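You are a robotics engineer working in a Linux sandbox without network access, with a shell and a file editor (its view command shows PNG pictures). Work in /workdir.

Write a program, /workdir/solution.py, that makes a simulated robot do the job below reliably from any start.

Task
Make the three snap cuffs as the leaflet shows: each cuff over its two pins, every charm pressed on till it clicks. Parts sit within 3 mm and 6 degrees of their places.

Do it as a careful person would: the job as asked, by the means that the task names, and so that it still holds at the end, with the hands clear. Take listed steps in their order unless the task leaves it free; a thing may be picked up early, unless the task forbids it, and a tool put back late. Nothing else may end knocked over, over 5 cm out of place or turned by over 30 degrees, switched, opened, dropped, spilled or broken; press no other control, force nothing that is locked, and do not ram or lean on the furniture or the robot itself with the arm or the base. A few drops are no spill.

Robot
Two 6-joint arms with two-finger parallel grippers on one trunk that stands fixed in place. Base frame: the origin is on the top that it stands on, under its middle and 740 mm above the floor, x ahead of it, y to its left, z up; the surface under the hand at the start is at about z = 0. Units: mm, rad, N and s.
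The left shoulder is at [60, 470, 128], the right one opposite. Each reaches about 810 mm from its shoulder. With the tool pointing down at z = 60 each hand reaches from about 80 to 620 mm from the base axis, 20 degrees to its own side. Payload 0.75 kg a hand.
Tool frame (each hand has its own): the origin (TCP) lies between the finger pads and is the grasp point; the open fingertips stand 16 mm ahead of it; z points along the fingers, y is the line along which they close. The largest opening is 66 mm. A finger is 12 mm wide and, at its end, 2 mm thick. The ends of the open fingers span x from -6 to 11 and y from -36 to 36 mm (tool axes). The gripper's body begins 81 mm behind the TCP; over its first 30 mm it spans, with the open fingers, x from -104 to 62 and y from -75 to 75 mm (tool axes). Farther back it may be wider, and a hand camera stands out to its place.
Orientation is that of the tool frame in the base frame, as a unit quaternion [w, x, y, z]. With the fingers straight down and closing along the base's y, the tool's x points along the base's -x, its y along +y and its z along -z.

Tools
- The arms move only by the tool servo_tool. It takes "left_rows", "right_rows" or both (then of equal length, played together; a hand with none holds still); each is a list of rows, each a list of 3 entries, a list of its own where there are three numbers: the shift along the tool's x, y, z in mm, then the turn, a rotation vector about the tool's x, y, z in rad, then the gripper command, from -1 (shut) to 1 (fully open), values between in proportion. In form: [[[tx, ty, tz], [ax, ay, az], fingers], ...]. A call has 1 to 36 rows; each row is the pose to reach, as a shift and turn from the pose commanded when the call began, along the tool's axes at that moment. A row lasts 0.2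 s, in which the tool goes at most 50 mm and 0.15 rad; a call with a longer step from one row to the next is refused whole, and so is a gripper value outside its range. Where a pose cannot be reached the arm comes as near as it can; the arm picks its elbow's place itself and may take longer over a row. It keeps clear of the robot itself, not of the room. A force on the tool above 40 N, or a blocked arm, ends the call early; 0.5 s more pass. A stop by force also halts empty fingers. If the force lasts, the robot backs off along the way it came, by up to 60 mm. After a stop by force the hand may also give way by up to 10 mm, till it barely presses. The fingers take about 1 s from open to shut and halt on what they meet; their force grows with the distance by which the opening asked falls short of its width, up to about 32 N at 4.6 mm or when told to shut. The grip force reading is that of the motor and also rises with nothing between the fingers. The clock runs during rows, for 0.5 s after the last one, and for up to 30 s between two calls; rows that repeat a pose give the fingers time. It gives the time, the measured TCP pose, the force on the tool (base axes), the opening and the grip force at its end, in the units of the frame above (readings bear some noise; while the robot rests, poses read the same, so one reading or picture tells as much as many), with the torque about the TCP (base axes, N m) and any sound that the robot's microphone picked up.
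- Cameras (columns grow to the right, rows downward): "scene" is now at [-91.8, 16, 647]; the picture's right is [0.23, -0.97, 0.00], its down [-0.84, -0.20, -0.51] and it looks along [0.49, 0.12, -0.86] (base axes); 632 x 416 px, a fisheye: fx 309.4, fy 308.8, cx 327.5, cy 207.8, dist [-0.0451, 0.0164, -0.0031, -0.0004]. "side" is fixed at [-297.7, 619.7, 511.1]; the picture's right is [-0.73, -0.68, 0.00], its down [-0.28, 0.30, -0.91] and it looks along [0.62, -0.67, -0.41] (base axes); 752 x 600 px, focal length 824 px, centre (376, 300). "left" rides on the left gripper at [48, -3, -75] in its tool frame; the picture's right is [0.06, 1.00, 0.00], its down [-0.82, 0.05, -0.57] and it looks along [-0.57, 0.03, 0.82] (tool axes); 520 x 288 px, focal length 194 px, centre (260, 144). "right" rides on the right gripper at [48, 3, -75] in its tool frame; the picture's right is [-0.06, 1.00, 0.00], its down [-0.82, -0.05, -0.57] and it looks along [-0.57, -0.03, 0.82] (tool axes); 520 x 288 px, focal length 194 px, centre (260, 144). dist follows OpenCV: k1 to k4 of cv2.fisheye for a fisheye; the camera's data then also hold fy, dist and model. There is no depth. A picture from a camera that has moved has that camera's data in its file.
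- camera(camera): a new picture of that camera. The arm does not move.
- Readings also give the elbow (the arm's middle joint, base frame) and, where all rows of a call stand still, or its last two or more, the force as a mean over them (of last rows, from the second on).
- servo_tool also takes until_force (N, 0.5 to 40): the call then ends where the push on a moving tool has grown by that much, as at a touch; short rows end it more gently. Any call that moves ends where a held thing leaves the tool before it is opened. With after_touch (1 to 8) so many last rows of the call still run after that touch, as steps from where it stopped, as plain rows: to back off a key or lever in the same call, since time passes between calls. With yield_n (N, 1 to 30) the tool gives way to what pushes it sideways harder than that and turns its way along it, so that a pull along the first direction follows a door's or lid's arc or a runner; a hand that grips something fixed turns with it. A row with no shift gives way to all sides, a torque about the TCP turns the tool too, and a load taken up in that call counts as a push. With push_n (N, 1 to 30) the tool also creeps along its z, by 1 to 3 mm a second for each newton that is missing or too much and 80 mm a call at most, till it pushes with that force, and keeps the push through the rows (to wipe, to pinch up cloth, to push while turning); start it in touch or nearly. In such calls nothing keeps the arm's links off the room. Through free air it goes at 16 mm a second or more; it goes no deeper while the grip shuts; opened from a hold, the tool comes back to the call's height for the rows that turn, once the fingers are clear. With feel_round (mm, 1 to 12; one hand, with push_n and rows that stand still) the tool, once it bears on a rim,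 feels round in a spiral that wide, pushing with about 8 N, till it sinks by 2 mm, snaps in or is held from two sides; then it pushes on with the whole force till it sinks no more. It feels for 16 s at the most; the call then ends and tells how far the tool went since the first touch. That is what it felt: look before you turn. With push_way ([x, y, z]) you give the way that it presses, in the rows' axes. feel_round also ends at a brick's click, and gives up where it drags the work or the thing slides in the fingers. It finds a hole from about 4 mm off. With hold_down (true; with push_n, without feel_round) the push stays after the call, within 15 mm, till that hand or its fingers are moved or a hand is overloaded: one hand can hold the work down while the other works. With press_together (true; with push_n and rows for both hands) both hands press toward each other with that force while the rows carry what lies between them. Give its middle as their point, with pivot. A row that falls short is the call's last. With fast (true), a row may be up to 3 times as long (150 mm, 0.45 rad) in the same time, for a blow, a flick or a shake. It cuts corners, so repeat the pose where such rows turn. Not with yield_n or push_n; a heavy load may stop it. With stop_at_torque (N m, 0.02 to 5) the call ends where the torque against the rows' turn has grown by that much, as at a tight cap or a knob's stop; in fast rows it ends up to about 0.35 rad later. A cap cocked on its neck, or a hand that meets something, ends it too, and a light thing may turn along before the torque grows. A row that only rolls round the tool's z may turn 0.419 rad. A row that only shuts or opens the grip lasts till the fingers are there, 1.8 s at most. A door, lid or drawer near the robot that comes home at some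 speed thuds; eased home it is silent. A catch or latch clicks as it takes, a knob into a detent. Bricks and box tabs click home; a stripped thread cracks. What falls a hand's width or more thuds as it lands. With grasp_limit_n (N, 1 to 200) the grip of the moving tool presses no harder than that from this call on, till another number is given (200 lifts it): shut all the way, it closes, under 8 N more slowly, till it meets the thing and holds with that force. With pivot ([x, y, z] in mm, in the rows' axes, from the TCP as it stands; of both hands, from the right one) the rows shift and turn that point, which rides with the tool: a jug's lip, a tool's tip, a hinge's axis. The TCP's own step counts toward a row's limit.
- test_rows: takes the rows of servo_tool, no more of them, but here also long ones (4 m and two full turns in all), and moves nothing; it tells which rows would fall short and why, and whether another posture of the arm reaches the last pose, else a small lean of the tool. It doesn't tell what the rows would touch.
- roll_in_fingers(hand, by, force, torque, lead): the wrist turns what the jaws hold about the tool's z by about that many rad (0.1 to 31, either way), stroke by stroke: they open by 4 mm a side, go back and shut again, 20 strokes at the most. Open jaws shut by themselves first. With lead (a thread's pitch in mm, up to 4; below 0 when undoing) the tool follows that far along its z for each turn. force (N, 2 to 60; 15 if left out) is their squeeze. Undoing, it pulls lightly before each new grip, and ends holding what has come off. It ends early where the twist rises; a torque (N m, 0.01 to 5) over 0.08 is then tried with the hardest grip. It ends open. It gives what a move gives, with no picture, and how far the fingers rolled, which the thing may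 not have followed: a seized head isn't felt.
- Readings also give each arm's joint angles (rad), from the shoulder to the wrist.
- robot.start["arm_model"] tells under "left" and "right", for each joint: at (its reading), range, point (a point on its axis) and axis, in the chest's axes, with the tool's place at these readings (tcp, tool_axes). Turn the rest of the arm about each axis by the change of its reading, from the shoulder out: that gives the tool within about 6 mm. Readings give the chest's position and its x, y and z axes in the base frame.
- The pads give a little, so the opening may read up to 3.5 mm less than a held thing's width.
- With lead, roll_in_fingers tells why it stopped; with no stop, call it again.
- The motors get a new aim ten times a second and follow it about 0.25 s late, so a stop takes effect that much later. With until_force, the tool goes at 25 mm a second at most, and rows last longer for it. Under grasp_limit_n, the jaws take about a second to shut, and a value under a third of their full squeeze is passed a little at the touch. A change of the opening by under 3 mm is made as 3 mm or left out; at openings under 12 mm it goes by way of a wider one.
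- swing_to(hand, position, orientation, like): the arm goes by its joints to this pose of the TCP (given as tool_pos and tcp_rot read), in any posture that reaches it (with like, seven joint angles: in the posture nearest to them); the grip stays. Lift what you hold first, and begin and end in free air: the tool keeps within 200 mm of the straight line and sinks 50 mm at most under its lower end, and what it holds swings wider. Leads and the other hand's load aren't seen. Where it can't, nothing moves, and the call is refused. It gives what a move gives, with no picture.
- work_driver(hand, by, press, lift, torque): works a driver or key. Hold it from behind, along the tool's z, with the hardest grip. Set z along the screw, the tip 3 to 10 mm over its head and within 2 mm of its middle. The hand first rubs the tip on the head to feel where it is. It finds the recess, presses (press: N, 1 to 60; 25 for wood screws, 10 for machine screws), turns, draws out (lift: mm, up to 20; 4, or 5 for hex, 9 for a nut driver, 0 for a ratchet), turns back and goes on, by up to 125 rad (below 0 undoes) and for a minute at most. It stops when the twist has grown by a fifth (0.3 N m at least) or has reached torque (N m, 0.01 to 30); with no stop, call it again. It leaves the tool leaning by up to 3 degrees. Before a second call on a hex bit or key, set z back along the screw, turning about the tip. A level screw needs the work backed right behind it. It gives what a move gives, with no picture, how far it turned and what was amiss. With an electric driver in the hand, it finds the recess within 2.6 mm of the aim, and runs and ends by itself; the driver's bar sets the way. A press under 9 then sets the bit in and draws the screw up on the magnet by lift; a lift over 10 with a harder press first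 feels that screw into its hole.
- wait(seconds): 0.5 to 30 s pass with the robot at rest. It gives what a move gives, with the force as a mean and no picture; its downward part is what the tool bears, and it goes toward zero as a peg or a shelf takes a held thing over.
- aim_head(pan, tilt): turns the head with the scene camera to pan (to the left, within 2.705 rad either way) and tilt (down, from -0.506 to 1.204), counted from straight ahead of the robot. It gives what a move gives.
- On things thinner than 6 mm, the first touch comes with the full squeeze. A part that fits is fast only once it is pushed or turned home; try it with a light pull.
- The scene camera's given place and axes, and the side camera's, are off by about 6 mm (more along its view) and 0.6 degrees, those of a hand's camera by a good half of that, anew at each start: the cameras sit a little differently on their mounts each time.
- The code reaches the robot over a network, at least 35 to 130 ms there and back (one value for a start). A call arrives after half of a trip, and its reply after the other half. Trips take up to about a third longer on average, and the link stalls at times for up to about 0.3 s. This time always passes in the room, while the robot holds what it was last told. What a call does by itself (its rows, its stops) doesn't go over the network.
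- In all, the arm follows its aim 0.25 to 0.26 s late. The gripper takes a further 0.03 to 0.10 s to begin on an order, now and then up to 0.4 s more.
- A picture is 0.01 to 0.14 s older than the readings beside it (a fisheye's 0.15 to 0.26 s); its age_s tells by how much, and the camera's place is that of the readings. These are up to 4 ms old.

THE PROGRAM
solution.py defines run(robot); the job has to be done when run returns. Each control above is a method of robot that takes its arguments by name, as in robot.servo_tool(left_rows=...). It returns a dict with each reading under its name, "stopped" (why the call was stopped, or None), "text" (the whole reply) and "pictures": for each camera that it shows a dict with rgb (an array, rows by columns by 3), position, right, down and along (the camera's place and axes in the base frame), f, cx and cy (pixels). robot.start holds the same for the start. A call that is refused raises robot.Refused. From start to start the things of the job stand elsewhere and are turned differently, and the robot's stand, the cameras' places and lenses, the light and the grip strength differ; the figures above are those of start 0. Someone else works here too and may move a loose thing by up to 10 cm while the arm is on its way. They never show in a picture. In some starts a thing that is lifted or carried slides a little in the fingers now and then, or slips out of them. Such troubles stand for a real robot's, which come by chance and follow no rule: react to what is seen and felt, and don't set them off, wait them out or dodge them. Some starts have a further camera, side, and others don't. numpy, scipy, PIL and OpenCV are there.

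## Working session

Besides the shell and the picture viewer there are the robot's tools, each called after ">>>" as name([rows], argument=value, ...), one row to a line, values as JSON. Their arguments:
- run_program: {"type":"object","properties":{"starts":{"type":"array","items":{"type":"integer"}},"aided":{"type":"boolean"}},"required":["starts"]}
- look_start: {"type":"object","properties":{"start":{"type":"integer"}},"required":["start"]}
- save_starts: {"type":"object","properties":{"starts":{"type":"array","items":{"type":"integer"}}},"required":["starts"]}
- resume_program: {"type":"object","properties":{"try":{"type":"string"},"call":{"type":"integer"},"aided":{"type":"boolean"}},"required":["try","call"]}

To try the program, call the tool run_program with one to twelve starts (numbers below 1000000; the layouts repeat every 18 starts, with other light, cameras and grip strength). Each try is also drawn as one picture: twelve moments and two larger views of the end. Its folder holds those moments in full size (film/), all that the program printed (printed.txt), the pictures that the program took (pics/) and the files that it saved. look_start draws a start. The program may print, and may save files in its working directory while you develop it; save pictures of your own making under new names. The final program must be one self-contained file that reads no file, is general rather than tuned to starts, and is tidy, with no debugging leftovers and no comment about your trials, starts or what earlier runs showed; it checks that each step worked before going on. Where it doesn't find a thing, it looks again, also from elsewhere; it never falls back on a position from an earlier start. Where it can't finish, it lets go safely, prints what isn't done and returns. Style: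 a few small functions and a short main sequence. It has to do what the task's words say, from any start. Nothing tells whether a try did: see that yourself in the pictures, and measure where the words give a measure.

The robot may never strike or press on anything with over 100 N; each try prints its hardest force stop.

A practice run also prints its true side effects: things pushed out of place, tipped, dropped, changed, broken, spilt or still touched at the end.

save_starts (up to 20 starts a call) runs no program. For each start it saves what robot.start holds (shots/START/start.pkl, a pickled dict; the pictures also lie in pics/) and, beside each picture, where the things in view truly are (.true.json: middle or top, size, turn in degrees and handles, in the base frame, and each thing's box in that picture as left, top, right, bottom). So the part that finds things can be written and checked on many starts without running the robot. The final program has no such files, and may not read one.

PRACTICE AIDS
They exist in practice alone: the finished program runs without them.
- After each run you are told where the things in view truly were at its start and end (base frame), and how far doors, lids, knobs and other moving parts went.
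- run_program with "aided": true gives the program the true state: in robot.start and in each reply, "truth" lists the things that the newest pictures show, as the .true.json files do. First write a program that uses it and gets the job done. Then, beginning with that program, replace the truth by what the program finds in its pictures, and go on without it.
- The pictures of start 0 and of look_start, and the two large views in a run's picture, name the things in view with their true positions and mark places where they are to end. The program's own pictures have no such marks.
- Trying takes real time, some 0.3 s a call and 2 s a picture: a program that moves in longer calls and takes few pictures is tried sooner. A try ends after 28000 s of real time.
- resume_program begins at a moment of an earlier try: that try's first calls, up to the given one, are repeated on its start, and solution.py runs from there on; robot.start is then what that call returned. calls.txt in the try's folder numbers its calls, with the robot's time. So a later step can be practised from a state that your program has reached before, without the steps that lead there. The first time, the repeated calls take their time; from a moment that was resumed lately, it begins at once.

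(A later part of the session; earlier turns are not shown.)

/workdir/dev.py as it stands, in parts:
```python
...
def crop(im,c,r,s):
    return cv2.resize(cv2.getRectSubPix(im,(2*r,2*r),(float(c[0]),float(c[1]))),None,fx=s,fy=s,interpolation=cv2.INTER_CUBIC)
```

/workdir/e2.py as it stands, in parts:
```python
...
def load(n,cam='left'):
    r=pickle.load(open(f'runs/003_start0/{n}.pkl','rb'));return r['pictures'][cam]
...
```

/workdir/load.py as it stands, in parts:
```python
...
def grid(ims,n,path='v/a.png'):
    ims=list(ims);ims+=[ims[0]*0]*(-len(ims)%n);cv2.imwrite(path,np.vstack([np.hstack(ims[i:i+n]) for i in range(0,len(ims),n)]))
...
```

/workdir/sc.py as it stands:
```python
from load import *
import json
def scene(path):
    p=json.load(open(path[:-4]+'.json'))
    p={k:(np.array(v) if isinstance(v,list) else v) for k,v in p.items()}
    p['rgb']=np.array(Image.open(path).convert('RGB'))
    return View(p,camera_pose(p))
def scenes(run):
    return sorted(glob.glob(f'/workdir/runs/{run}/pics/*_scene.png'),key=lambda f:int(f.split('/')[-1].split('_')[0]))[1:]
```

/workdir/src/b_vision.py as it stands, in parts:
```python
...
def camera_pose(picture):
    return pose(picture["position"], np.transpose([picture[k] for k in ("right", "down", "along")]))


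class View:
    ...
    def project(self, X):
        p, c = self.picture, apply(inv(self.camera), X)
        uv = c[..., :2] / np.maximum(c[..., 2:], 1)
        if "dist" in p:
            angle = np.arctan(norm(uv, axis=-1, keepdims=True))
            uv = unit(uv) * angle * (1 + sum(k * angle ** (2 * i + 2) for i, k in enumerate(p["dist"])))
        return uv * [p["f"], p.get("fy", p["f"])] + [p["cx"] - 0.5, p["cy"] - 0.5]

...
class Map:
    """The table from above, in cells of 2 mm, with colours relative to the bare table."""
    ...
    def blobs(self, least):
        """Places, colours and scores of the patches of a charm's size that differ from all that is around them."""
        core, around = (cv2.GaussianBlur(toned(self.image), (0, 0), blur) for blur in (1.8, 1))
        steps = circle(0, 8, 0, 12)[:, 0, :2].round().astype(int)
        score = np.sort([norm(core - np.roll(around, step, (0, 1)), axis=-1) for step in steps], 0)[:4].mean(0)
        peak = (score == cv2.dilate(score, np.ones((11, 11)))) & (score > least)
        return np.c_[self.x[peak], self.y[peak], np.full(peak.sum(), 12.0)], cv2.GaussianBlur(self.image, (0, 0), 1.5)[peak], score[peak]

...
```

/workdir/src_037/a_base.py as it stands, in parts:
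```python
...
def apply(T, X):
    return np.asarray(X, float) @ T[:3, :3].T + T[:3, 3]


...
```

```bash
cd /workdir; cat src/e_charmvision.py; sed -n 1,127p src/h_charms.py; ls runs/042_start309/pics | grep scene.png | tr '\n' ' '
```

```text
# ---------------------------------------------------------------- seeing charms
# A charm's frame lies in the middle of the bright face that it turns upward, with z out of that face.

RIM = 9.5
WALL = np.array([0, 0, -3.5])
TILTS = [UP] + [rot(a * UP) @ rot([0, 0.5, 0]) @ UP for a in np.arange(8) * np.pi / 4]
HUES = {"red": (2, -1, -1), "yellow": (1.1, 0.9, -2), "green": (-1.3, 2, -0.7), "teal": (-2, 1, 1), "purple": (0.3, -2, 1.7)}


def facing(point, axis):
    turn = np.cross(UP, axis)
    return pose(point, rot(unit(turn) * np.arctan2(norm(turn), axis[2])))


def lying(eye):
    """Axes and outlines of a charm that lies on a face."""
    return [(axis, apply(facing([0, 0, 0], axis), circle(0, RIM, 0, 24))) for axis in TILTS]


def standing(eye):
    """Axes and outlines of a charm that stands on its edge, as seen from the eye."""
    shapes = []
    for a in np.arctan2(eye[1], eye[0]) + np.radians(np.arange(-85, 90, 10)):
        axis = np.array([np.cos(a), np.sin(a), 0])
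        ring, side = apply(facing([0, 0, 0], axis), circle(0, RIM, 0, 36)), RIM * unit(np.cross(eye, axis))
        arc = ring[unit(ring[:, 0]) @ unit(np.cross(axis, side)) > 0.4]
        ends = [line(p - axis, p - 5.5 * axis, 5) for p in (side, -side)]
        shapes.append((unit(axis + 0.12 * UP), np.concatenate([arc, arc - 6.5 * axis, *ends])))
    return shapes


def spot(view, point, reach, shapes=lying, least=0.58, step=1.0):
    """Frames of the charms within reach of a point, taken to be at its height; the nearest comes first."""
    steps = np.arange(-reach, reach + 0.1, step)
    grid = np.stack(np.meshgrid(steps, steps, [0]), -1)[:, :, 0] + point
    axes, outlines = zip(*shapes(view.camera[:3, 3] - point))
    scores = [view.edginess(view.project(grid[..., None, :] + o[:, 0]), normals(view.project(o + point))).mean(-1) for o in outlines]
    score = cv2.GaussianBlur(np.max(scores, 0), (0, 0), 0.6 / step)
    peaks = (score == cv2.dilate(score, np.ones((int(21 / step),) * 2))) & (score > least)
    return sorted((facing(p, axes[i]) for p, i in zip(grid[peaks], np.argmax(scores, 0)[peaks])), key=lambda T: norm(T[:3, 3] - point))


def spot_standing(view, point, reach, expected, step=1.0):
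    """Frames of the charms that stand on their edges; a faint outline counts where one is expected or a coloured dome shows."""
    def busy(T):
        around = view.project(circle(0, 21, 0, 40)[:, 0] + T[:3, 3])
        return np.percentile(sample(view.grain, around)[:, ::2].sum(1) * sample(view.free, around), 90) > 0.04 ** 2

    def coloured(T):
        middle = facing(apply(T, WALL), unit(view.camera[:3, 3] - T[:3, 3]))
        around, within = (np.percentile(patch(view, middle, 0, *radii)[1].std(1), 92) for radii in ((16, 19), (3, 5, 6.5, 8)))
        return within > around + 0.12

    clear, faint = (spot(view, np.r_[point[:2], RIM], reach, standing, least, step) for least in (0.35, 0.18))
    return [T for T in clear if not busy(T)] or [T for T in faint if coloured(T)] or faint * expected


def fit_rim(views, points, sigma_z, sigma_tilt=0.5):
    """Pose of a rim from views in which it was spotted at these points, and the share of edges that agree."""
    ring, count = circle(0, 1, 0, 36), len(views)
    rays = [unit(p - view.camera[:3, 3]) for view, p in zip(views, points)]
    across = [np.eye(3) - np.outer(r, r) for r in rays] + [np.outer(UP, UP) / sigma_z ** 2]
    middle = np.linalg.solve(sum(across), sum(a @ p for a, p in zip(across, list(points) + [points[-1]])))
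    sigma = np.r_[10, 10, sigma_z, sigma_tilt, sigma_tilt, 0.3, np.full(2 * count, 0.7)]

    def outline(x):
        rim = apply(pose(middle + x[:3], rot([x[3], x[4], 0])), ring * (RIM + x[5]))
        return np.concatenate([view.project(rim) + shift for view, shift in zip(views, x[6:].reshape(-1, 2))])

    def attempt(axis, tint):
        def measure(uv, normal, reach):
            parts = zip(views, np.split(uv, count), np.split(normal, count))
            return np.hstack([view.edges(p, n, np.tile(tint, (len(p), 1)), reach) for view, p, n in parts])

        x = np.r_[0, 0, 0, np.cross(UP, axis)[:2], 0, np.ravel([v.project(p) - v.project(middle) for v, p in zip(views, points)])]
        x, _, agree = fit(outline, measure, sigma, (3, 2, 1.5, 1.5), x)
        uv = outline(x)
        offset, weight = measure(uv[:, 0], normals(uv), 1.5)
        right_size = abs(x[5]) < 1
        return right_size * ((weight / (1 + (offset / 0.5) ** 2)).mean() + 0.25 * (tint is BRIGHT)), x, right_size * agree.mean()

    axes = TILTS[:1] + TILTS[1::2] * (sigma_tilt > 0.1)
    _, x, share = max((attempt(axis, tint) for axis in axes for tint in (BRIGHT, COOL, DARK)), key=lambda a: a[0])
    return pose(middle + x[:3], rot([x[3], x[4], 0])), share


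def patch(view, T, z, *radii):
    """Points on circles round a frame's axis, and their colours."""
    points = np.concatenate([circle(0, r, z, 16)[:, 0] for r in radii])
    return points, sample(view.image, view.project(apply(T, points)))[:, :3]


def has_hole(views, T):
    """Whether a face is that of an empty socket, with a darker or warmer middle."""
    steps = [patch(view, T, 0, 4.8)[1] - np.median(patch(view, T, 0, 0.5, 1, 1.5)[1], 0) for view in views]
    return np.median(np.percentile(np.dot(steps, [-1, 0, 2]), 12, axis=1)) > 0.5


def looks(view, T):
    """The hue of a dome's most vivid part against its rim, and how uneven its middle is, as it is where a stud shows."""
    rim = patch(view, T, 0, 8, 8.5)[1]
    colours = patch(view, T, 2, 2, 4, 5.5, 6.5)[1] - rim[np.argsort(rim.min(1))[-8:]].mean(0)
    hues = colours - colours.mean(1, keepdims=True)
    points, colours = patch(view, T, 2, 1, 2, 3, 4, 5)
    uneven = colours.mean(1) - points @ np.linalg.lstsq(points, colours.mean(1), rcond=None)[0]
    return np.r_[hues[np.argsort(norm(hues, axis=1))[-16:]].mean(0), uneven.std()]


def colour_of(views, T):
    *hue, uneven = np.median([looks(view, T) for view in views], 0)
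    if norm(hue) > (0.3 if uneven > 0.04 else 0.09):
        return max(HUES, key=lambda name: unit(HUES[name]) @ hue)
    return "upside down" if uneven > 0.04 else "white"


def crowding(views, places):
    """How unlike plain ground the two fingers' places look."""
    costs = []
    for view in views:
        uv = view.project(places)
        tones = toned(sample(view.image, uv)[..., :3])
        edges = sum(np.maximum(norm(np.diff(tones, axis=axis), axis=-1) - 0.04, 0).mean() for axis in (1, 2))
        if sample(view.free, uv).min() > 0.5:
            costs.append(10 * edges + max(norm(tones[0].mean((0, 1)) - tones[1].mean((0, 1))) - 0.15, 0))
    return np.mean(costs) if costs else 0.5


def finger_places(point, yaw):
    x, y = np.meshgrid(np.linspace(-6, 6, 9), np.linspace(12.5, 20, 6))
    return apply(pose(point, rot(np.radians(yaw) * UP)), [np.stack([x, side * y, 0 * x], -1) for side in (1, -1)])


# ---------------------------------------------------------------- handling charms

SET_LEANS = (0, -12, -24)
HOVER = pose([-3, 0, -26])


def measure_charm(table, hand, R, view, point):
    """Add views from two more sides to the one that shows a rim at the point; gives the charm, or None."""
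    point = view.at_height(point, max(point[2], 26)) if table.on_jig(point, 0) else point
    views, points = [view], [point]
    for shift in ([-4, 55, -42], [-4, -55, -42], [-40, 0, -42]):
        goal = pose(point, R) @ pose(shift)
        if len(views) < 3 and hand.fits(goal) and hand.travel(goal, height=0):
            view = hand.look()
            for seen in spot(view, point, 12)[:1]:
                views, points = views + [view], points + [seen[:3, 3]]
    frame, share = fit_rim(views, points, 8 if len(views) > 1 else 1)
    lowest = 31 if norm((frame[:3, 3] - table.socket)[:2]) < 4 else 17 if table.on_jig(frame[:3, 3], -5) else 5
    if frame[2, 2] > 0.97:
        frame = pose(frame[:3, 3])
    if share < (0.52 if len(views) > 1 else 0.66) or frame[2, 3] < lowest or not table.is_free(frame[:3, 3]) or has_hole(views, frame):
        return None
    if frame[2, 3] < 12.5:
        frame[2, 3] = RIM if frame[2, 3] > 8 else RIM - 3
    return Charm(frame, colour_of(views, frame) if frame[2, 2] > 0.55 else "on edge", views)


def inspect(table, point, reach=22):
    """Look closely at a place; gives the charm that lies there, or None."""
    expected = any(other.point is point and other.doubt < 0.1 for other in table.charms)
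    table.charms, charm = [other for other in table.charms if other.point is not point], None
    try:
        hand, yaw, lean = table.approach(point, LEANS, lambda R: [pose(point, R) @ pose([-4, 0, -45])])
    except Unreachable:
        return None
    view = hand.look()
    for seen in [T for T in spot(view, point, reach) if table.is_new(T[:3, 3])][:2]:
        charm = charm or measure_charm(table, hand, downward(yaw, lean), view, seen[:3, 3])
    for seen in [] if charm else spot_standing(view, point, reach, expected):
        if not charm and table.is_new(seen[:3, 3]) and not table.on_jig(seen[:3, 3], 5):
            charm = Charm(seen, "on edge", [view])
    if charm:
        table.charms = [other for other in table.charms if norm(other.point[:2] - charm.point[:2]) > 16] + [charm]
    else:
        table.blanks.append(point)
    return charm


def level_lean(axis):
    """The lean of the hand at which an axis, given in the hand's frame, stands upright."""
    return np.degrees(np.arctan2(axis[0], -axis[2]))


def grasp_pose(frame, R):
    """The fingertips reach just past the middle of the wall, and farther where they meet it askew."""
    return pose(apply(frame, WALL), R) @ pose([0, 0, 1.5 + 6 * abs(R[:, 1] @ frame[:3, 2])])


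def close_on(hand, frame, R):
    """Lower the open fingers round a charm and grip it; gives its frame in the hand, or None."""
    view = hand.look()
    seen = spot(view, frame[:3, 3], 6, lying, 0.45)
    if not seen:
        hand.lift(20)
        raise Trouble("a charm is no longer where it was seen")
    frame = pose(fit_rim([view], [seen[0][:3, 3]], 0.3, 0.5 if frame[2, 2] < 1 else 0.02)[0][:3, 3], frame)
    goal = shifted(grasp_pose(frame, R), hand.table.sidestep(apply(frame, WALL)))
    hand.settle(goal @ pose([0, 0, -12]), 1)
    if hand.descend(goal) and norm(hand.settle(goal, 1, 1)) < 2.5:
        if 15.5 < hand.grip(0) < 21:
            held = inv(hand.pose()) @ frame
            return shifted(held, [0, -apply(held, WALL)[1], 0])
        hand.grip(32)
    hand.lift(20)
    return None


def push_aside(table, hand, goal):
    """Lower the open fingers round a charm as far as they go toward a pose, and push it along to the barer side."""
    top = Map(table.scene, 0)
    for way in sorted((goal[:3, 1], -goal[:3, 1]), key=lambda way: top.clutter()[top.distance(goal[:3, 3] + 55 * way) < 15].mean()):
        if table.take(hand, [goal @ HOVER, goal, shifted(goal, 28 * way)]):
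            hand.settle(goal @ pose([0, 0, -12]), 1)
            hand.descend(goal)
            hand.move(shifted(hand.pose(), 28 * way), speed=3, touching=True)
            hand.lift(25)
            return goal[:3, 3] + 15 * way
    raise Ungrippable("a charm could not be pushed aside")


def topple(table, charm):
    """Tip a charm that stands on its edge over by a push near its top; gives its place."""
    top = np.r_[apply(charm.frame, WALL)[:2], max(charm.point[2], RIM) + 5]
    hand, yaw, lean = table.approach(top, LEANS, lambda R: [pose(top, R) @ T for T in (HOVER, pose())],
                                     lambda hand, yaw, lean: 4 * abs(downward(yaw)[:, 0] @ charm.frame[:3, 2]))
    hand.grip(38)
    table.charms.remove(charm)
    return push_aside(table, hand, pose(top, downward(yaw, lean))) - 5 * UP


def pick(table, charm, cost=lambda hand, lean: 0):
    """Grip a charm by its wall where the fingers have most room; gives the hand and the charm's frame in it."""
    wall, tried = apply(charm.frame, WALL), []

    def trouble(hand, yaw, lean):
        places, R = finger_places(wall, yaw), downward(yaw, lean)
        axis = R.T @ charm.frame[:3, 2]
        blocked = (table.height(places) > wall[2] - 2).mean() + sum(abs(R[:, 1] @ other[:, 1]) > 0.95 for _, other in tried)
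        askew = 8 * abs(axis[1]) + abs(level_lean(axis)) / 80 + 9 * (not -46.5 < level_lean(axis) < 39.5)
        return 5 * blocked + askew + crowding(charm.views, places) + cost(hand, lean)

    for _ in range(2):
        hand, yaw, lean = table.approach(wall, LEANS, lambda R: [grasp_pose(charm.frame, R) @ T for T in (HOVER, pose())], trouble)
        hand.grip(32)
        held = close_on(hand, charm.frame, downward(yaw, lean))
        if held is not None:
            table.charms.remove(charm)
            hand.lift(25)
            return hand, held
        tried.append((hand, downward(yaw, lean)))
    if charm.point[2] < 12.5 and not table.on_jig(charm.point, 0):
        push_aside(table, tried[0][0], grasp_pose(charm.frame, tried[0][1]))
    raise Ungrippable("a charm could not be gripped")


000_scene.png 008_scene.png 1177_scene.png 1237_scene.png 1567_scene.png 1637_scene.png 169_scene.png 1938_scene.png 2000_scene.png 412_scene.png 446_scene.png 560_scene.png 845_scene.png 906_scene.png 
```

View /workdir/runs/042_start310/film.png

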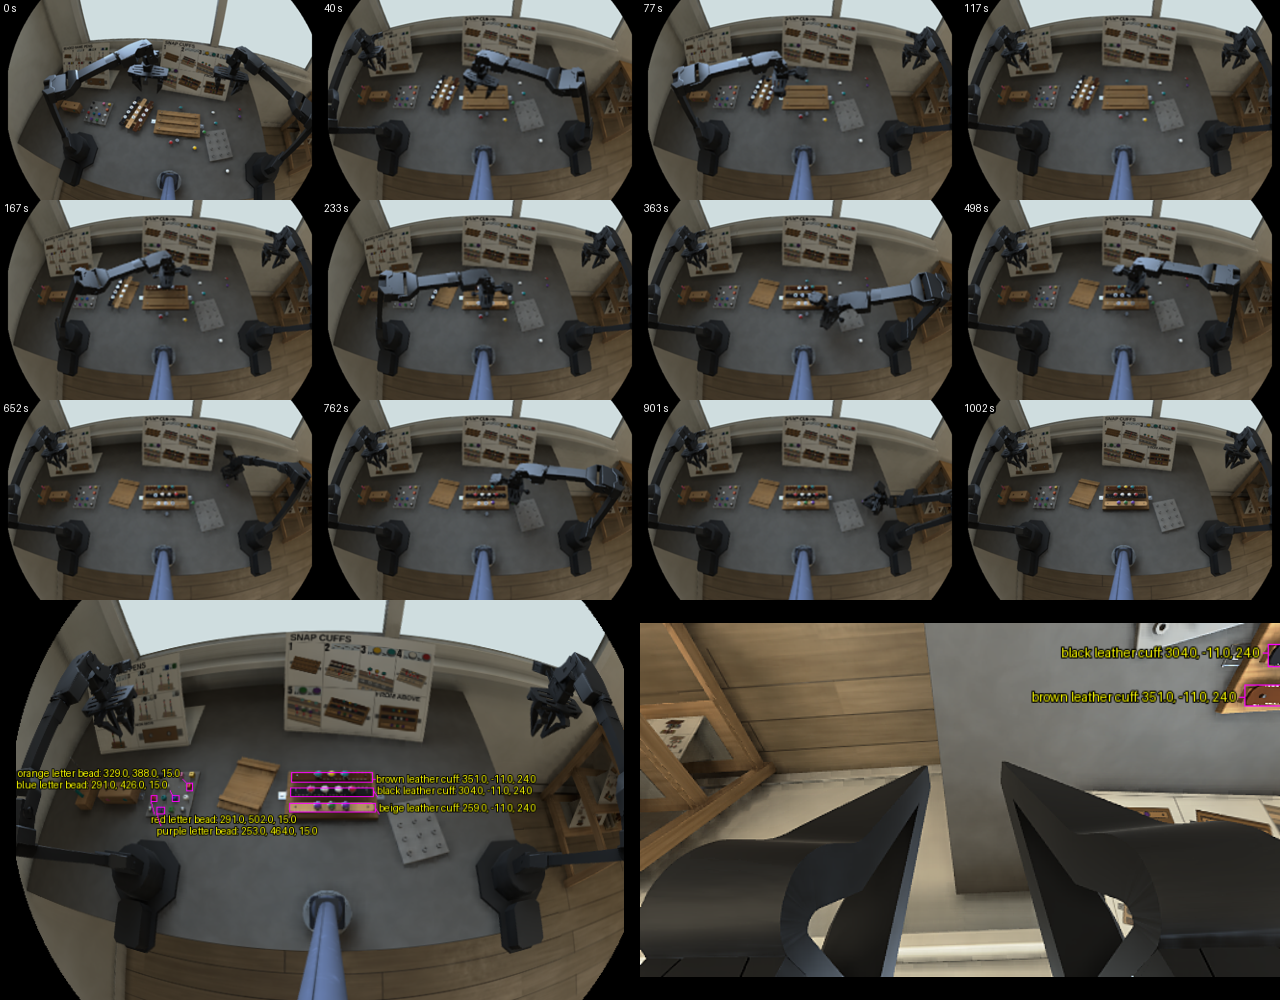

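```bash
cd /workdir; sed -n 128,305p src/h_charms.py; cat > t.py <<'E'
from sc import *
P=np.array([117,-154,10.])
ims=[]
for f in scenes('042_start309'):
    v=scene(f);u=v.project(P[None])[0]
    im=crop(v.picture['rgb'][...,::-1].copy(),u,40,3);cv2.putText(im,f.split('/')[-1][:-10],(3,14),0,.5,(0,255,255),1);ims.append(im)
    p,t,s=Map(v,10).blobs(0.15);i=norm(p-P,axis=1).argmin();print(f[-15:],p[i],t[i],s[i])
grid(ims,7)
E
python3 t.py
```

```text
def holding(hand):
    if not 15 < hand.read("width") < 21:
        raise Trouble("a charm slipped out")


def set_down(hand, held, wall, R, width=30):
    """Lower the held charm until the middle of its wall is at the point, and open."""
    goal = pose(wall - R @ apply(held, WALL), R)
    hand.move(shifted(goal, UP * 8))
    hand.descend(shifted(goal, -UP * 1.5), 3)
    hand.move(hand.pose(), touching=True)
    hand.grip(width)


def stage(table, hand, held, leans=()):
    """Put the held charm down flat on the bare table, where the hand can take the given leans too."""
    lean = np.clip(level_lean(held[:3, 2]), min(LEANS), max(LEANS))
    for place in table.bare_places(hand):
        def poses(R):
            yaw = np.degrees(np.arctan2(-R[0, 1], R[1, 1]))
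            return [pose(place + 5 * UP, downward(yaw, other)) @ T for other in (lean, *leans) for T in (HOVER, pose())]

        try:
            _, yaw, _ = table.approach(place, [lean], poses, hands=[hand])
        except Unreachable:
            continue
        holding(hand)
        set_down(hand, held, place + 6 * UP, downward(yaw, lean))
        hand.lift(25)
        table.charms.append(Charm(pose(place + RIM * UP)))
        return table.charms[-1], yaw
    raise Unreachable("no room to put a charm down")


def quarter_turn(hand, held, R, height):
    """Raise the held charm, lean the hand to R and set it down again; gives the middle of its wall."""
    def wall():
        return np.r_[apply(hand.pose() @ held, WALL)[:2], height]

    place = wall()
    hand.lift(14)
    set_down(hand, held, place, R, 28)
    return wall()


def turn_over(table, charm):
    """Turn a charm by two quarter turns: grip it leaning forward, set it down leaning back. Gives its place."""
    hand, held = pick(table, charm, lambda hand, lean: hand.sign)
    try:
        charm, yaw = stage(table, hand, held, (max(LEANS), min(LEANS)))
    except Unreachable:
        return stage(table, hand, held)[0].point
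    forward, back = downward(yaw, max(LEANS)), downward(yaw, min(LEANS))
    hand.width = 32
    hand.move(grasp_pose(charm.frame, forward) @ HOVER)
    held = close_on(hand, charm.frame, forward)
    if held is not None:
        wall = quarter_turn(hand, held, back, RIM)
        hand.move(shifted(hand.pose(), UP * 3), pose(wall + 3 * UP, forward))
        if not spot(hand.look(), wall, 9):
            hand.settle(grasp_pose(pose(wall - WALL), forward), 1, 1)
            if hand.grip(0) > 15:
                quarter_turn(hand, inv(hand.pose()) @ pose(wall - WALL), back, 6)
        hand.grip(32)
        hand.lift(25)
    return charm.point


def candidates(table, colour):
    """Places where a charm of this colour may lie: those known, those of a new survey, then those seen from close by."""
    for again in (False, True):
        if again:
            table.survey()
        for charm in sorted(table.charms, key=lambda c: c.unlikeness(colour)):
            if charm in table.charms and charm.unlikeness(colour) < 0.6:
                yield charm.point
    for piece, view in table.sweep():
        frames = [fit_rim([view], [T[:3, 3]], 1) for T in spot(view, piece, 22, lying, 0.5, 1.5)]
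        frames = [T for T, share in frames if share > 0.6 and not has_hole([view], T) and colour_of([view], T) in (colour, "white", "upside down")]
        for T in frames + spot_standing(view, piece, 22, False, 1.5):
            if table.is_new(T[:3, 3]):
                yield T[:3, 3]


def face_up(table, charm):
    """Lay a charm on its back if it lies otherwise; gives the charm as it then lies, or None."""
    for _ in range(4):
        if charm and charm.colour == "upside down":
            charm = inspect(table, turn_over(table, charm), 30)
        elif charm and charm.colour == "on edge":
            place = stage(table, *pick(table, charm))[0].point if table.on_jig(charm.point, 0) else topple(table, charm)
            charm = inspect(table, place, 30)
    return charm


def fetch(table, colour):
    """Find a charm of this colour and have it lie face up."""
    for point in candidates(table, colour):
        with contextlib.suppress(Ungrippable):
            charm = face_up(table, inspect(table, point))
            if charm and charm.colour == colour:
                return charm
    raise Trouble(f"no {colour} charm was found")


def insert(table, hand, held, colour, index):
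    """Put the held charm's stud into a socket, if that is empty, and press; tells whether it clicked."""
    cuff, places = seat(table.jig, colour), sockets(colour)[index:]

    def over(R, height):
        return pose(apply(cuff, [places[0], 0, 13.5 + height]) - R @ held[:3, 3], R)

    _, yaw, lean = table.approach(apply(cuff, [places[0], 0, 0]), [level_lean(held[:3, 2])],
                                  lambda R: [over(R, 0) @ pose([-12, 0, -30]), over(R, -3)], hands=[hand])
    holding(hand)
    hand.clicked = False
    view = hand.look()
    cuff, _ = find_rings(view, colour, cuff, [3, 3, 0.5, 0.003, 0.003, 0.01], 6, places)
    if not has_hole([view], cuff @ pose([places[0], 0, 7])):
        stage(table, hand, held)[0].colour = CUFFS[colour][1][index]
        return False
    hand.settle(over(downward(yaw, lean), 6), 0.5)
    hand.descend(over(downward(yaw, lean), -1), 2)
    hand.press(22, 3)
    hand.grip(30)
    hand.lift(30)
    return hand.clicked


def push_home(table, charm):
    """Press a charm that lies in its socket with the fingertips; tells whether it clicked."""
    hand, yaw, lean = table.approach(charm.point, SET_LEANS, lambda R: [pose(charm.point, R) @ T for T in (HOVER, pose())],
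                                     lambda hand, yaw, lean: abs(lean) / 15)
    hand.clicked = False
    hand.grip(32)
    rim, _ = fit_rim([hand.look()], [charm.point], 0.3, 0.02)
    top = pose(rim[:3, 3] - 9 * UP, downward(yaw, lean)) @ pose([0, 0, -12.5])
    hand.grip(4)
    hand.settle(shifted(top, UP * 5), 0.5)
    hand.descend(shifted(top, -UP), 2)
    hand.press(32, 5)
    hand.lift(30)
    hand.grip(32)
    return hand.clicked


def set_charm(table, colour, index):
    name, charm, pushed = CUFFS[colour][1][index], None, False
    socket = table.socket = apply(seat(table.jig, colour), [sockets(colour)[index], 0, 14.5])
    direct = [(hand, lean) for hand in table.hands for lean in SET_LEANS
              if hand.fits(pose(socket, downward(hand.bearing(socket), lean)) @ pose([-12, 0, -26]))]
    for _ in range(8):
        if not charm or (charm.colour != name and norm((charm.point - socket)[:2]) > 20):
            charm = fetch(table, name)
        ready = charm.colour == name and charm.frame[2, 2] == 1
        pushed = ready and not pushed and norm((charm.point - socket)[:2]) < 2.5
        if pushed:
            done, place = push_home(table, Charm(pose(socket))), socket
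        else:
            steady = ready and charm.point[2] < 10
            hand, held = pick(table, charm, lambda hand, lean: 1.5 * (steady and (hand, lean) not in direct))
            if steady and any(hand is other and abs(level_lean(held[:3, 2]) - lean) < 4 for other, lean in direct):
                done, place = insert(table, hand, held, colour, index), socket
            else:
                done, place = False, stage(table, hand, held)[0].point
        if done:
            table.charms = [other for other in table.charms if norm((other.point - socket)[:2]) > 12]
            return
        charm = inspect(table, place)
    raise Trouble(f"the {name} charm did not click")


def clear_jig(table):
    """Take the charms that lie on the jig to the bare table."""
    for patch in [charm for charm in table.charms if table.on_jig(charm.point, [22, 6]) and charm.doubt < 0.2 and charm.point[2] > RIM]:
        charm = patch in table.charms and inspect(table, patch.point)
        if charm and table.on_jig(charm.point, 5) and charm.point[2] > 16:
            stage(table, *pick(table, charm))[0].colour = charm.colour
s/008_scene.png [  66. -164.   12.] [ 0.53 -0.3  -0.25] 0.91023916
s/169_scene.png [  66. -164.   12.] [ 0.53 -0.3  -0.24] 0.9015557
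s/412_scene.png [ 116. -156.   12.] [0.65 0.66 0.68] 0.6445925
s/446_scene.png [ 118. -158.   12.] [0.27 0.3  0.35] 0.26070654
s/560_scene.png [ 118. -158.   12.] [0.26 0.3  0.35] 0.24641472
s/845_scene.png [ 118. -158.   12.] [0.26 0.3  0.35] 0.25769994
s/906_scene.png [ 118. -158.   12.] [0.26 0.3  0.35] 0.25420552
/1177_scene.png [ 118. -158.   12.] [0.23 0.26 0.31] 0.22385722
/1237_scene.png [ 116. -158.   12.] [0.34 0.38 0.41] 0.32627636
/1567_scene.png [ 116. -156.   12.] [0.3  0.34 0.4 ] 0.30484414
/1637_scene.png [ 116. -158.   12.] [0.33 0.36 0.4 ] 0.3009224
/1938_scene.png [ 116. -158.   12.] [0.33 0.37 0.41] 0.3256376
/2000_scene.png [ 116. -158.   12.] [0.32 0.36 0.4 ] 0.31557003
```

View /workdir/v/a.png

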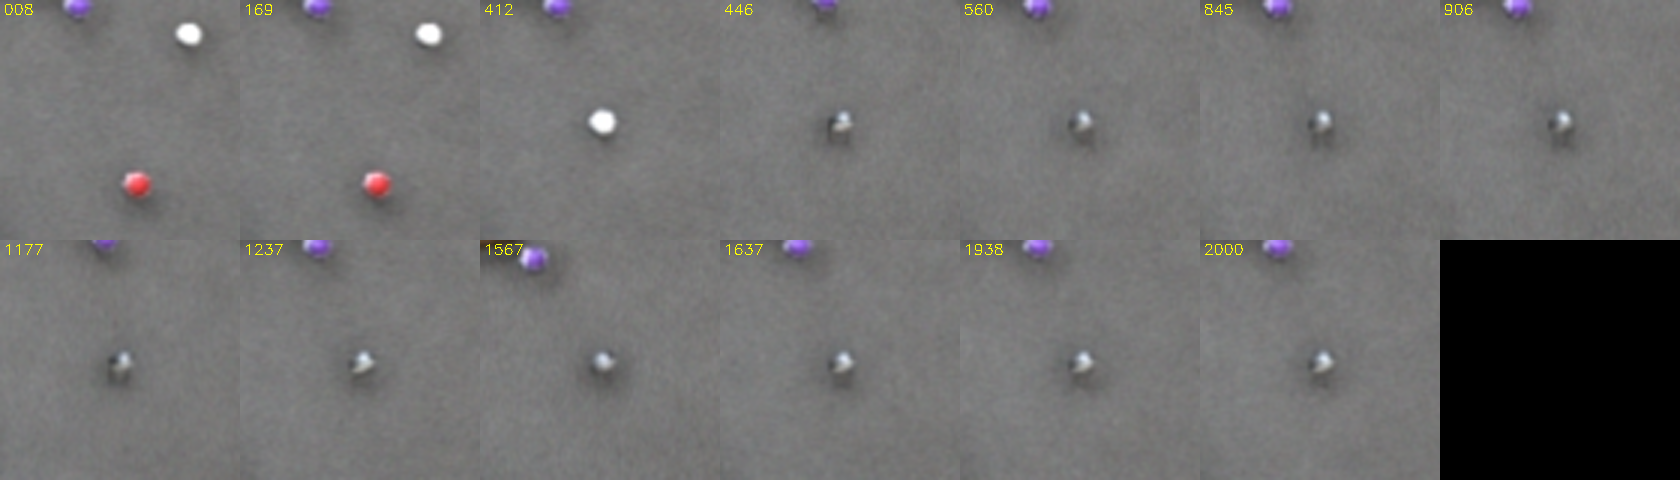

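```bash
cd /workdir; cat > t.py <<'E'
from sc import *
P=np.array([117,-154,10.])
ims=[]
fs=sorted([f for f in glob.glob('runs/042_start309/pics/*.png') if 'left' in f or 'right' in f],key=lambda f:int(f.split('/')[-1].split('_')[0]))
for f in fs:
    n=int(f.split('/')[-1].split('_')[0])
    if n<330: continue
    p=json.load(open(f[:-4]+'.json'))
    c=apply(inv(camera_pose(p)),P);u=c[:2]/c[2]*p['f']+[p['cx'],p['cy']]
    if c[2]>0 and norm(c)<260 and 20<u[0]<500 and 10<u[1]<240:
        im=crop(cv2.imread(f),u,36,3);cv2.putText(im,'%s %d'%(f.split('/')[-1][:-4],norm(c)),(3,14),0,.5,(0,255,255),1);ims.append(im)
print(len(ims));grid(ims[:48],8)
E
python3 t.py
```

```text
49
```

View /workdir/v/a.png

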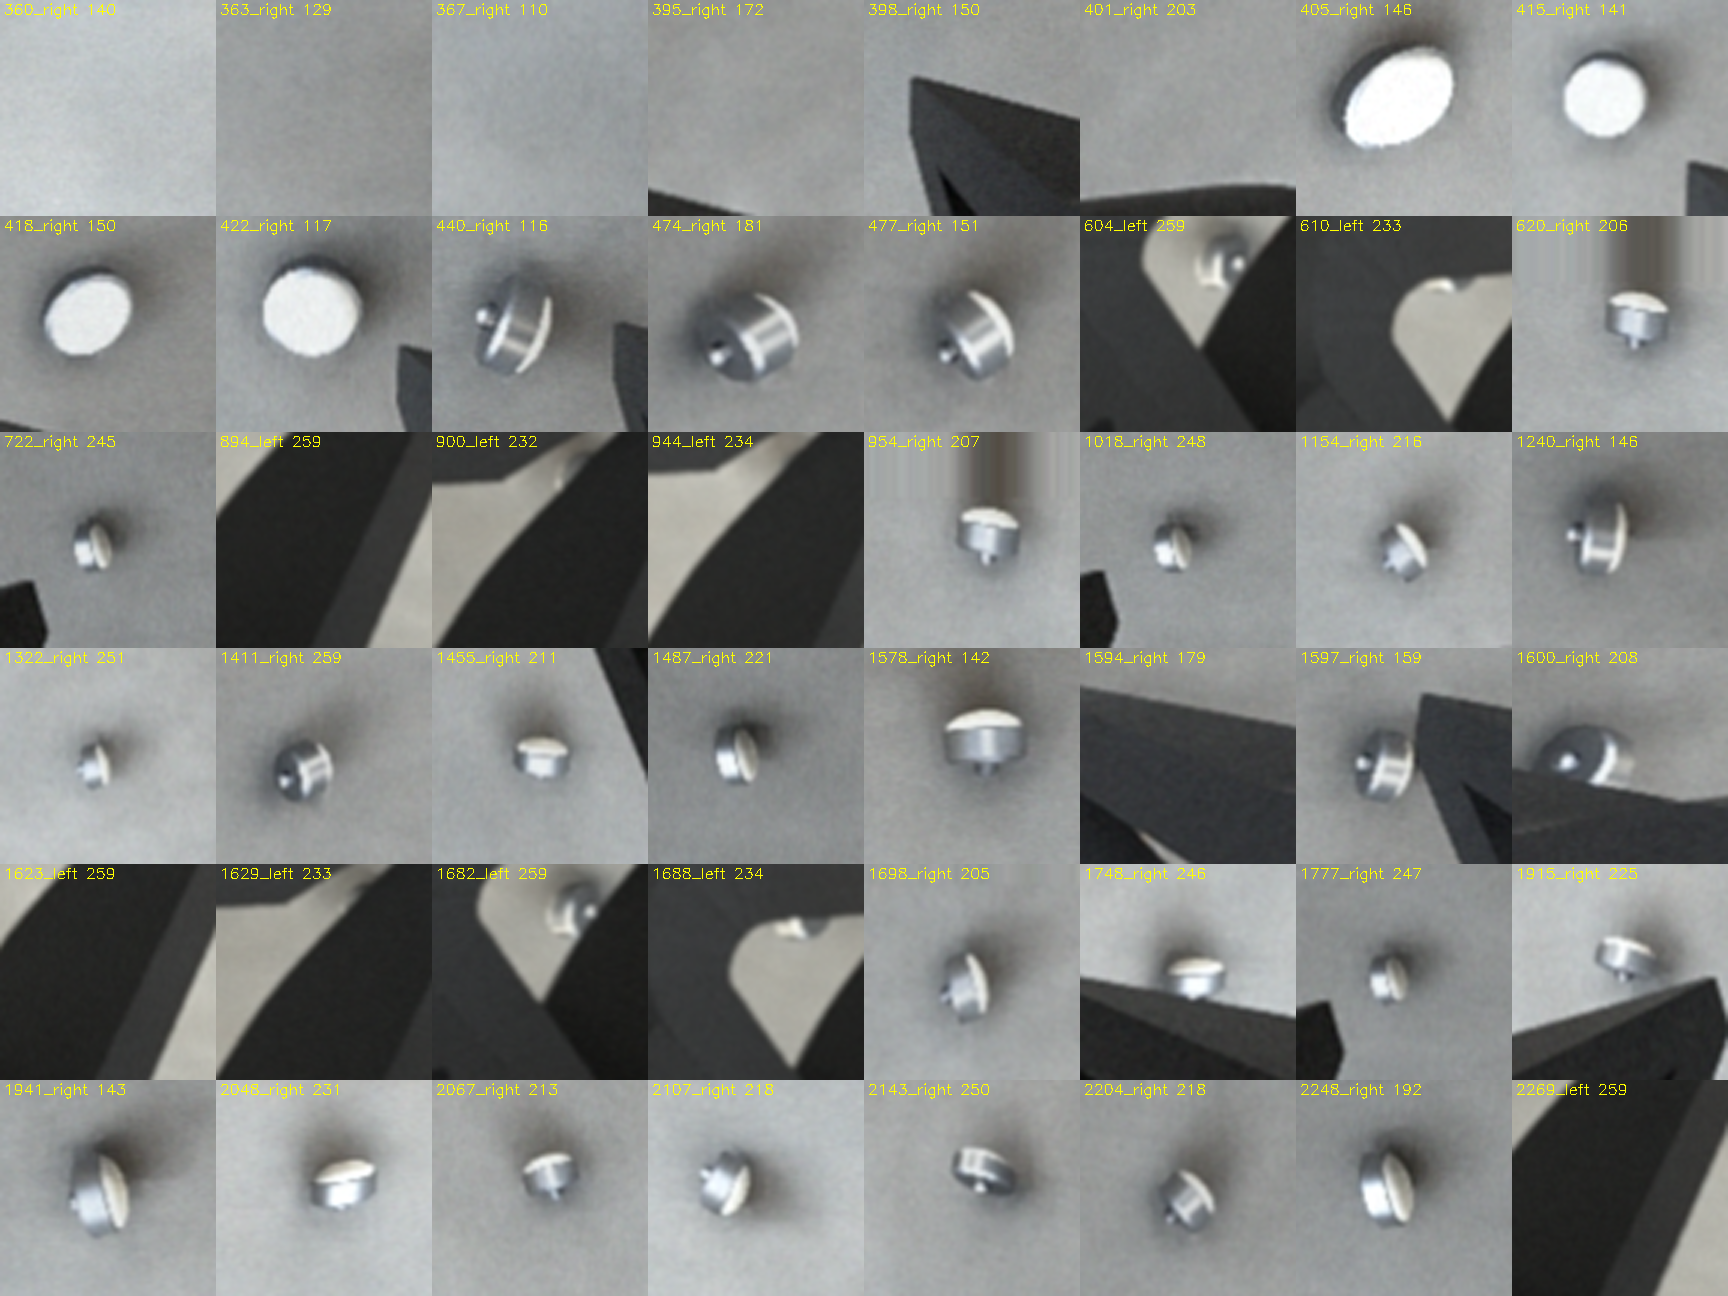

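```bash
cd /workdir; head -3 runs/042_start309/calls.txt | cut -c1-200; sed -n 412,447p runs/042_start309/calls.txt | cut -c1-190; ls runs/042_start309/pics | grep -E "^4[0-4][0-9]_.*png"
```

```text
1 0.1 s test_rows
2 4.1 s servo_tool
3 4.1 s test_rows
412 605.2 s servo_tool
413 606.4 s servo_tool
414 606.4 s camera
415 608.0 s servo_tool
416 610.2 s servo_tool
417 611.8 s servo_tool
418 613.7 s servo_tool
419 613.9 s test_rows
420 618.9 s servo_tool
421 620.4 s servo_tool
422 623.0 s servo_tool
423 624.5 s servo_tool
424 626.3 s servo_tool
425 628.3 s servo_tool
426 628.4 s test_rows
427 631.0 s servo_tool
428 631.1 s camera
429 631.2 s test_rows
430 633.4 s servo_tool
431 633.4 s camera
432 633.5 s test_rows
433 635.9 s servo_tool
434 635.9 s camera
435 636.4 s test_rows
436 639.2 s servo_tool
437 640.3 s servo_tool
438 640.4 s camera
439 642.0 s servo_tool
440 643.5 s servo_tool
441 645.7 s servo_tool
442 647.3 s servo_tool
443 648.7 s servo_tool
444 650.6 s servo_tool
445 650.7 s test_rows
446 654.9 s servo_tool
447 654.9 s camera
401_right.png
405_right.png
412_scene.png
415_right.png
418_right.png
422_right.png
440_right.png
446_scene.png
449_right.png
```

```bash
cd /workdir; awk '$4!="test_rows"{n++; if(n>=412&&n<=447) printf "%s:%s:%s:%s ", n,$1,$2,$4}' runs/042_start309/calls.txt; echo; cat > t.py <<'E'
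from sc import *
ims=[]
for n in (415,418,422,440):
    f=f'runs/042_start309/pics/{n}_right.png';p=json.load(open(f[:-4]+'.json'));print(n,p['position'],p['along'])
    ims.append(cv2.resize(cv2.imread(f),None,fx=1.5,fy=1.5))
grid(ims,2)
E
python3 t.py; sed -n 138,235p src/c_arm.py
```

```text
412:502:720.9:servo_tool 413:503:721.0:camera 414:505:723.3:servo_tool 415:506:723.3:camera 416:508:729.1:servo_tool 417:509:730.3:aim_head 418:510:731.4:wait 419:511:731.4:camera 420:513:736.5:servo_tool 421:514:736.5:camera 422:516:738.5:servo_tool 423:517:738.5:camera 424:519:740.8:servo_tool 425:520:740.8:camera 426:522:746.5:servo_tool 427:524:750.7:servo_tool 428:525:750.8:camera 429:527:752.9:servo_tool 430:528:753.0:camera 431:530:755.2:servo_tool 432:531:755.3:camera 433:533:758.2:servo_tool 434:534:758.3:camera 435:536:760.4:servo_tool 436:537:760.5:camera 437:539:762.7:servo_tool 438:540:762.8:camera 439:542:765.1:servo_tool 440:543:765.2:camera 441:545:767.3:servo_tool 442:546:767.4:camera 443:548:771.5:servo_tool 444:550:775.1:servo_tool 445:551:775.2:camera 446:553:778.4:servo_tool 447:554:778.4:camera 
415 [138.8, -218.1, 134.4] [-0.1932, 0.7126, -0.6745]
418 [188.2, -199.8, 134.5] [-0.1944, 0.722, -0.6641]
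422 [135.2, -213.6, 109.1] [-0.1973, 0.7206, -0.6646]
440 [163.3, -198.1, 107.5] [-0.5238, 0.516, -0.6778]
    def joints_for(self, goal):
        q = self.chain.solve(goal @ inv(self.remainder()), self.errors)
        if q is None:
            raise Unreachable(f"the {self.side} hand cannot reach {goal[:3, 3].round()}")
        return q

    def move(self, *goals, speed=35, touching=False):
        """Go through the poses, with the joints' friction allowed for; gives the miss at the last."""
        if self.doubt > 9 and not touching:
            # After a stop the aim is uncertain; a short rise in free air shows where it lies.
            self.doubt = 9
            with contextlib.suppress(Unreachable):
                self.lift(15)
        aims, q, start = [self.aim], self.joints(), self.pose()
        for goal in goals:
            last, q = q, self.joints_for(goal)
            (rest, band), way = self.friction(q), np.clip((q - last) / 0.002, -1, 1)
            aims += self.path(aims[-1], last, q + rest + band * way, speed)
        if self.send(aims[1:] + aims[-1:] * 3 + [self.chain.forward(q + rest)[0]]) and not touching:
            # The commanded pose cannot be read, so each free move refines the estimate of it.
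            self.doubt += 0.06 + (norm(gap(start, goals[-1])[:3]) / 300) ** 2
            self.doubt /= 1 + self.doubt
            self.aim = self.chain.forward(q + rest + self.doubt * (self.joints() - q) * (abs(way) == 1))[0]
        elif not touching and "left the tool" in (self.reply["stopped"] or ""):
            raise Trouble(f"a thing slipped out of the {self.side} hand")
        return gap(self.pose(), goals[-1])

    def settle(self, goal, within=0.6, level=1.5, turn=0.02):
        """Repeat a move until the hand stands right across, in height and in yaw, or is blocked."""
        miss = gap(self.pose(), goal)
        for attempt in range(8):
            if (norm(miss[:2]) < within and abs(miss[2]) < level and abs(miss[5]) < turn) or (attempt > 1 and norm(miss[:3]) > 5):
                break
            self.move(shifted(goal, -UP * miss[2] * (abs(miss[2]) < 0.7 * level)))
            miss = gap(self.pose(), goal)
        return miss

    def descend(self, goal, speed=5):
        """Go gently down to a pose; tells whether nothing was in the way."""
        return self.move(goal, speed=speed, touching=True)[2] > -3.5

    def press(self, most, give):
        """Push straight down, ever harder, until it clicks or the hand has sunk by give; then ease off."""
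        q, height = self.chain.solve(self.aim), self.pose()[2, 3]
        per_newton = -Chain.SOFTNESS * self.chain.forward(self.joints())[1][2]
        for force in np.arange(2.5, 1.5 * most, 2.5):
            if self.clicked or not self.send([self.chain.forward(q + force * per_newton)[0]] * 2):
                break
            if self.read("force")[2] > most or self.pose()[2, 3] < height - give:
                break
        self.move(self.pose(), speed=10, touching=True)

    def grip(self, width):
        self.width = width
        self.send([self.aim] * 3)
        return float(self.read("width"))

    def lift(self, height, speed=15):
        self.move(shifted(self.pose(), UP * height), speed=speed)

    def fits(self, goal):
        """Whether the pose suits the joints and keeps the hand's body clear."""
        if norm(self.chain.wrist(goal)) > 590 or not self.table.clear(apply(goal, BODY)):
            return False
        q = self.chain.solve(goal, self.errors)
        return q is not None and (self.chain.low < q).all() and (q < self.chain.high).all()

    def in_reach(self, goals):
        """Whether the way through the poses is clear of the table's things and, with room to spare, of the robot itself."""
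        aims, q, start = [self.aim], self.joints(), self.pose()
        for goal in goals + [shifted(goals[-1], -8 * UP)]:
            last, q = q, self.chain.solve(goal, self.errors)
            if q is None:
                return False
            between = [pose(start[:3, 3] + t * gap(start, goal)[:3], self.chain.forward(last + t * (q - last), self.errors)[0]) for t in (0.25, 0.5, 0.75)]
            if norm(q - last) > 0.5 and not all(self.table.clear(apply(T, BODY), -8) for T in between):
                return False
            aims, start = aims + self.path(aims[-1], last, q, 35)[::-3][::-1], goal
        return "every row is in reach" in self.listen(self.robot.test_rows(**{self.side + "_rows": self.rows(aims[1:][-36:])}))["text"]

    def travel(self, *goals, height=55):
        """Go up, across and down to the first pose, if all the poses can be reached."""
        up, down = ([shifted(T, UP * (height - T[2, 3]))] * int(T[2, 3] < height - 5) for T in (self.pose(), goals[0]))
        hub = [pose([*self.hub, height + 20], T) for T in (self.pose(), goals[0])]
        for way in (up + down, up + hub + down):
            if self.in_reach(way + list(goals)):
                if norm(self.move(*way, goals[0])[:3]) > 20 or self.reply["stopped"]:
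                    raise Trouble(f"the {self.side} hand was stopped on its way")
                return True
        return False

    def park(self):
        goal = pose([300, 470 * self.sign, 260], downward(0))
        if not self.parked and not self.travel(goal, height=90):
            inward = unit(np.r_[self.hub - self.pose()[:2, 3], 0])
            if norm(self.move(shifted(self.pose(), 25 * inward + 40 * UP), goal)[:3]) > 60:
                raise Trouble(f"the {self.side} hand could not get out of the way")
        self.parked = True
```

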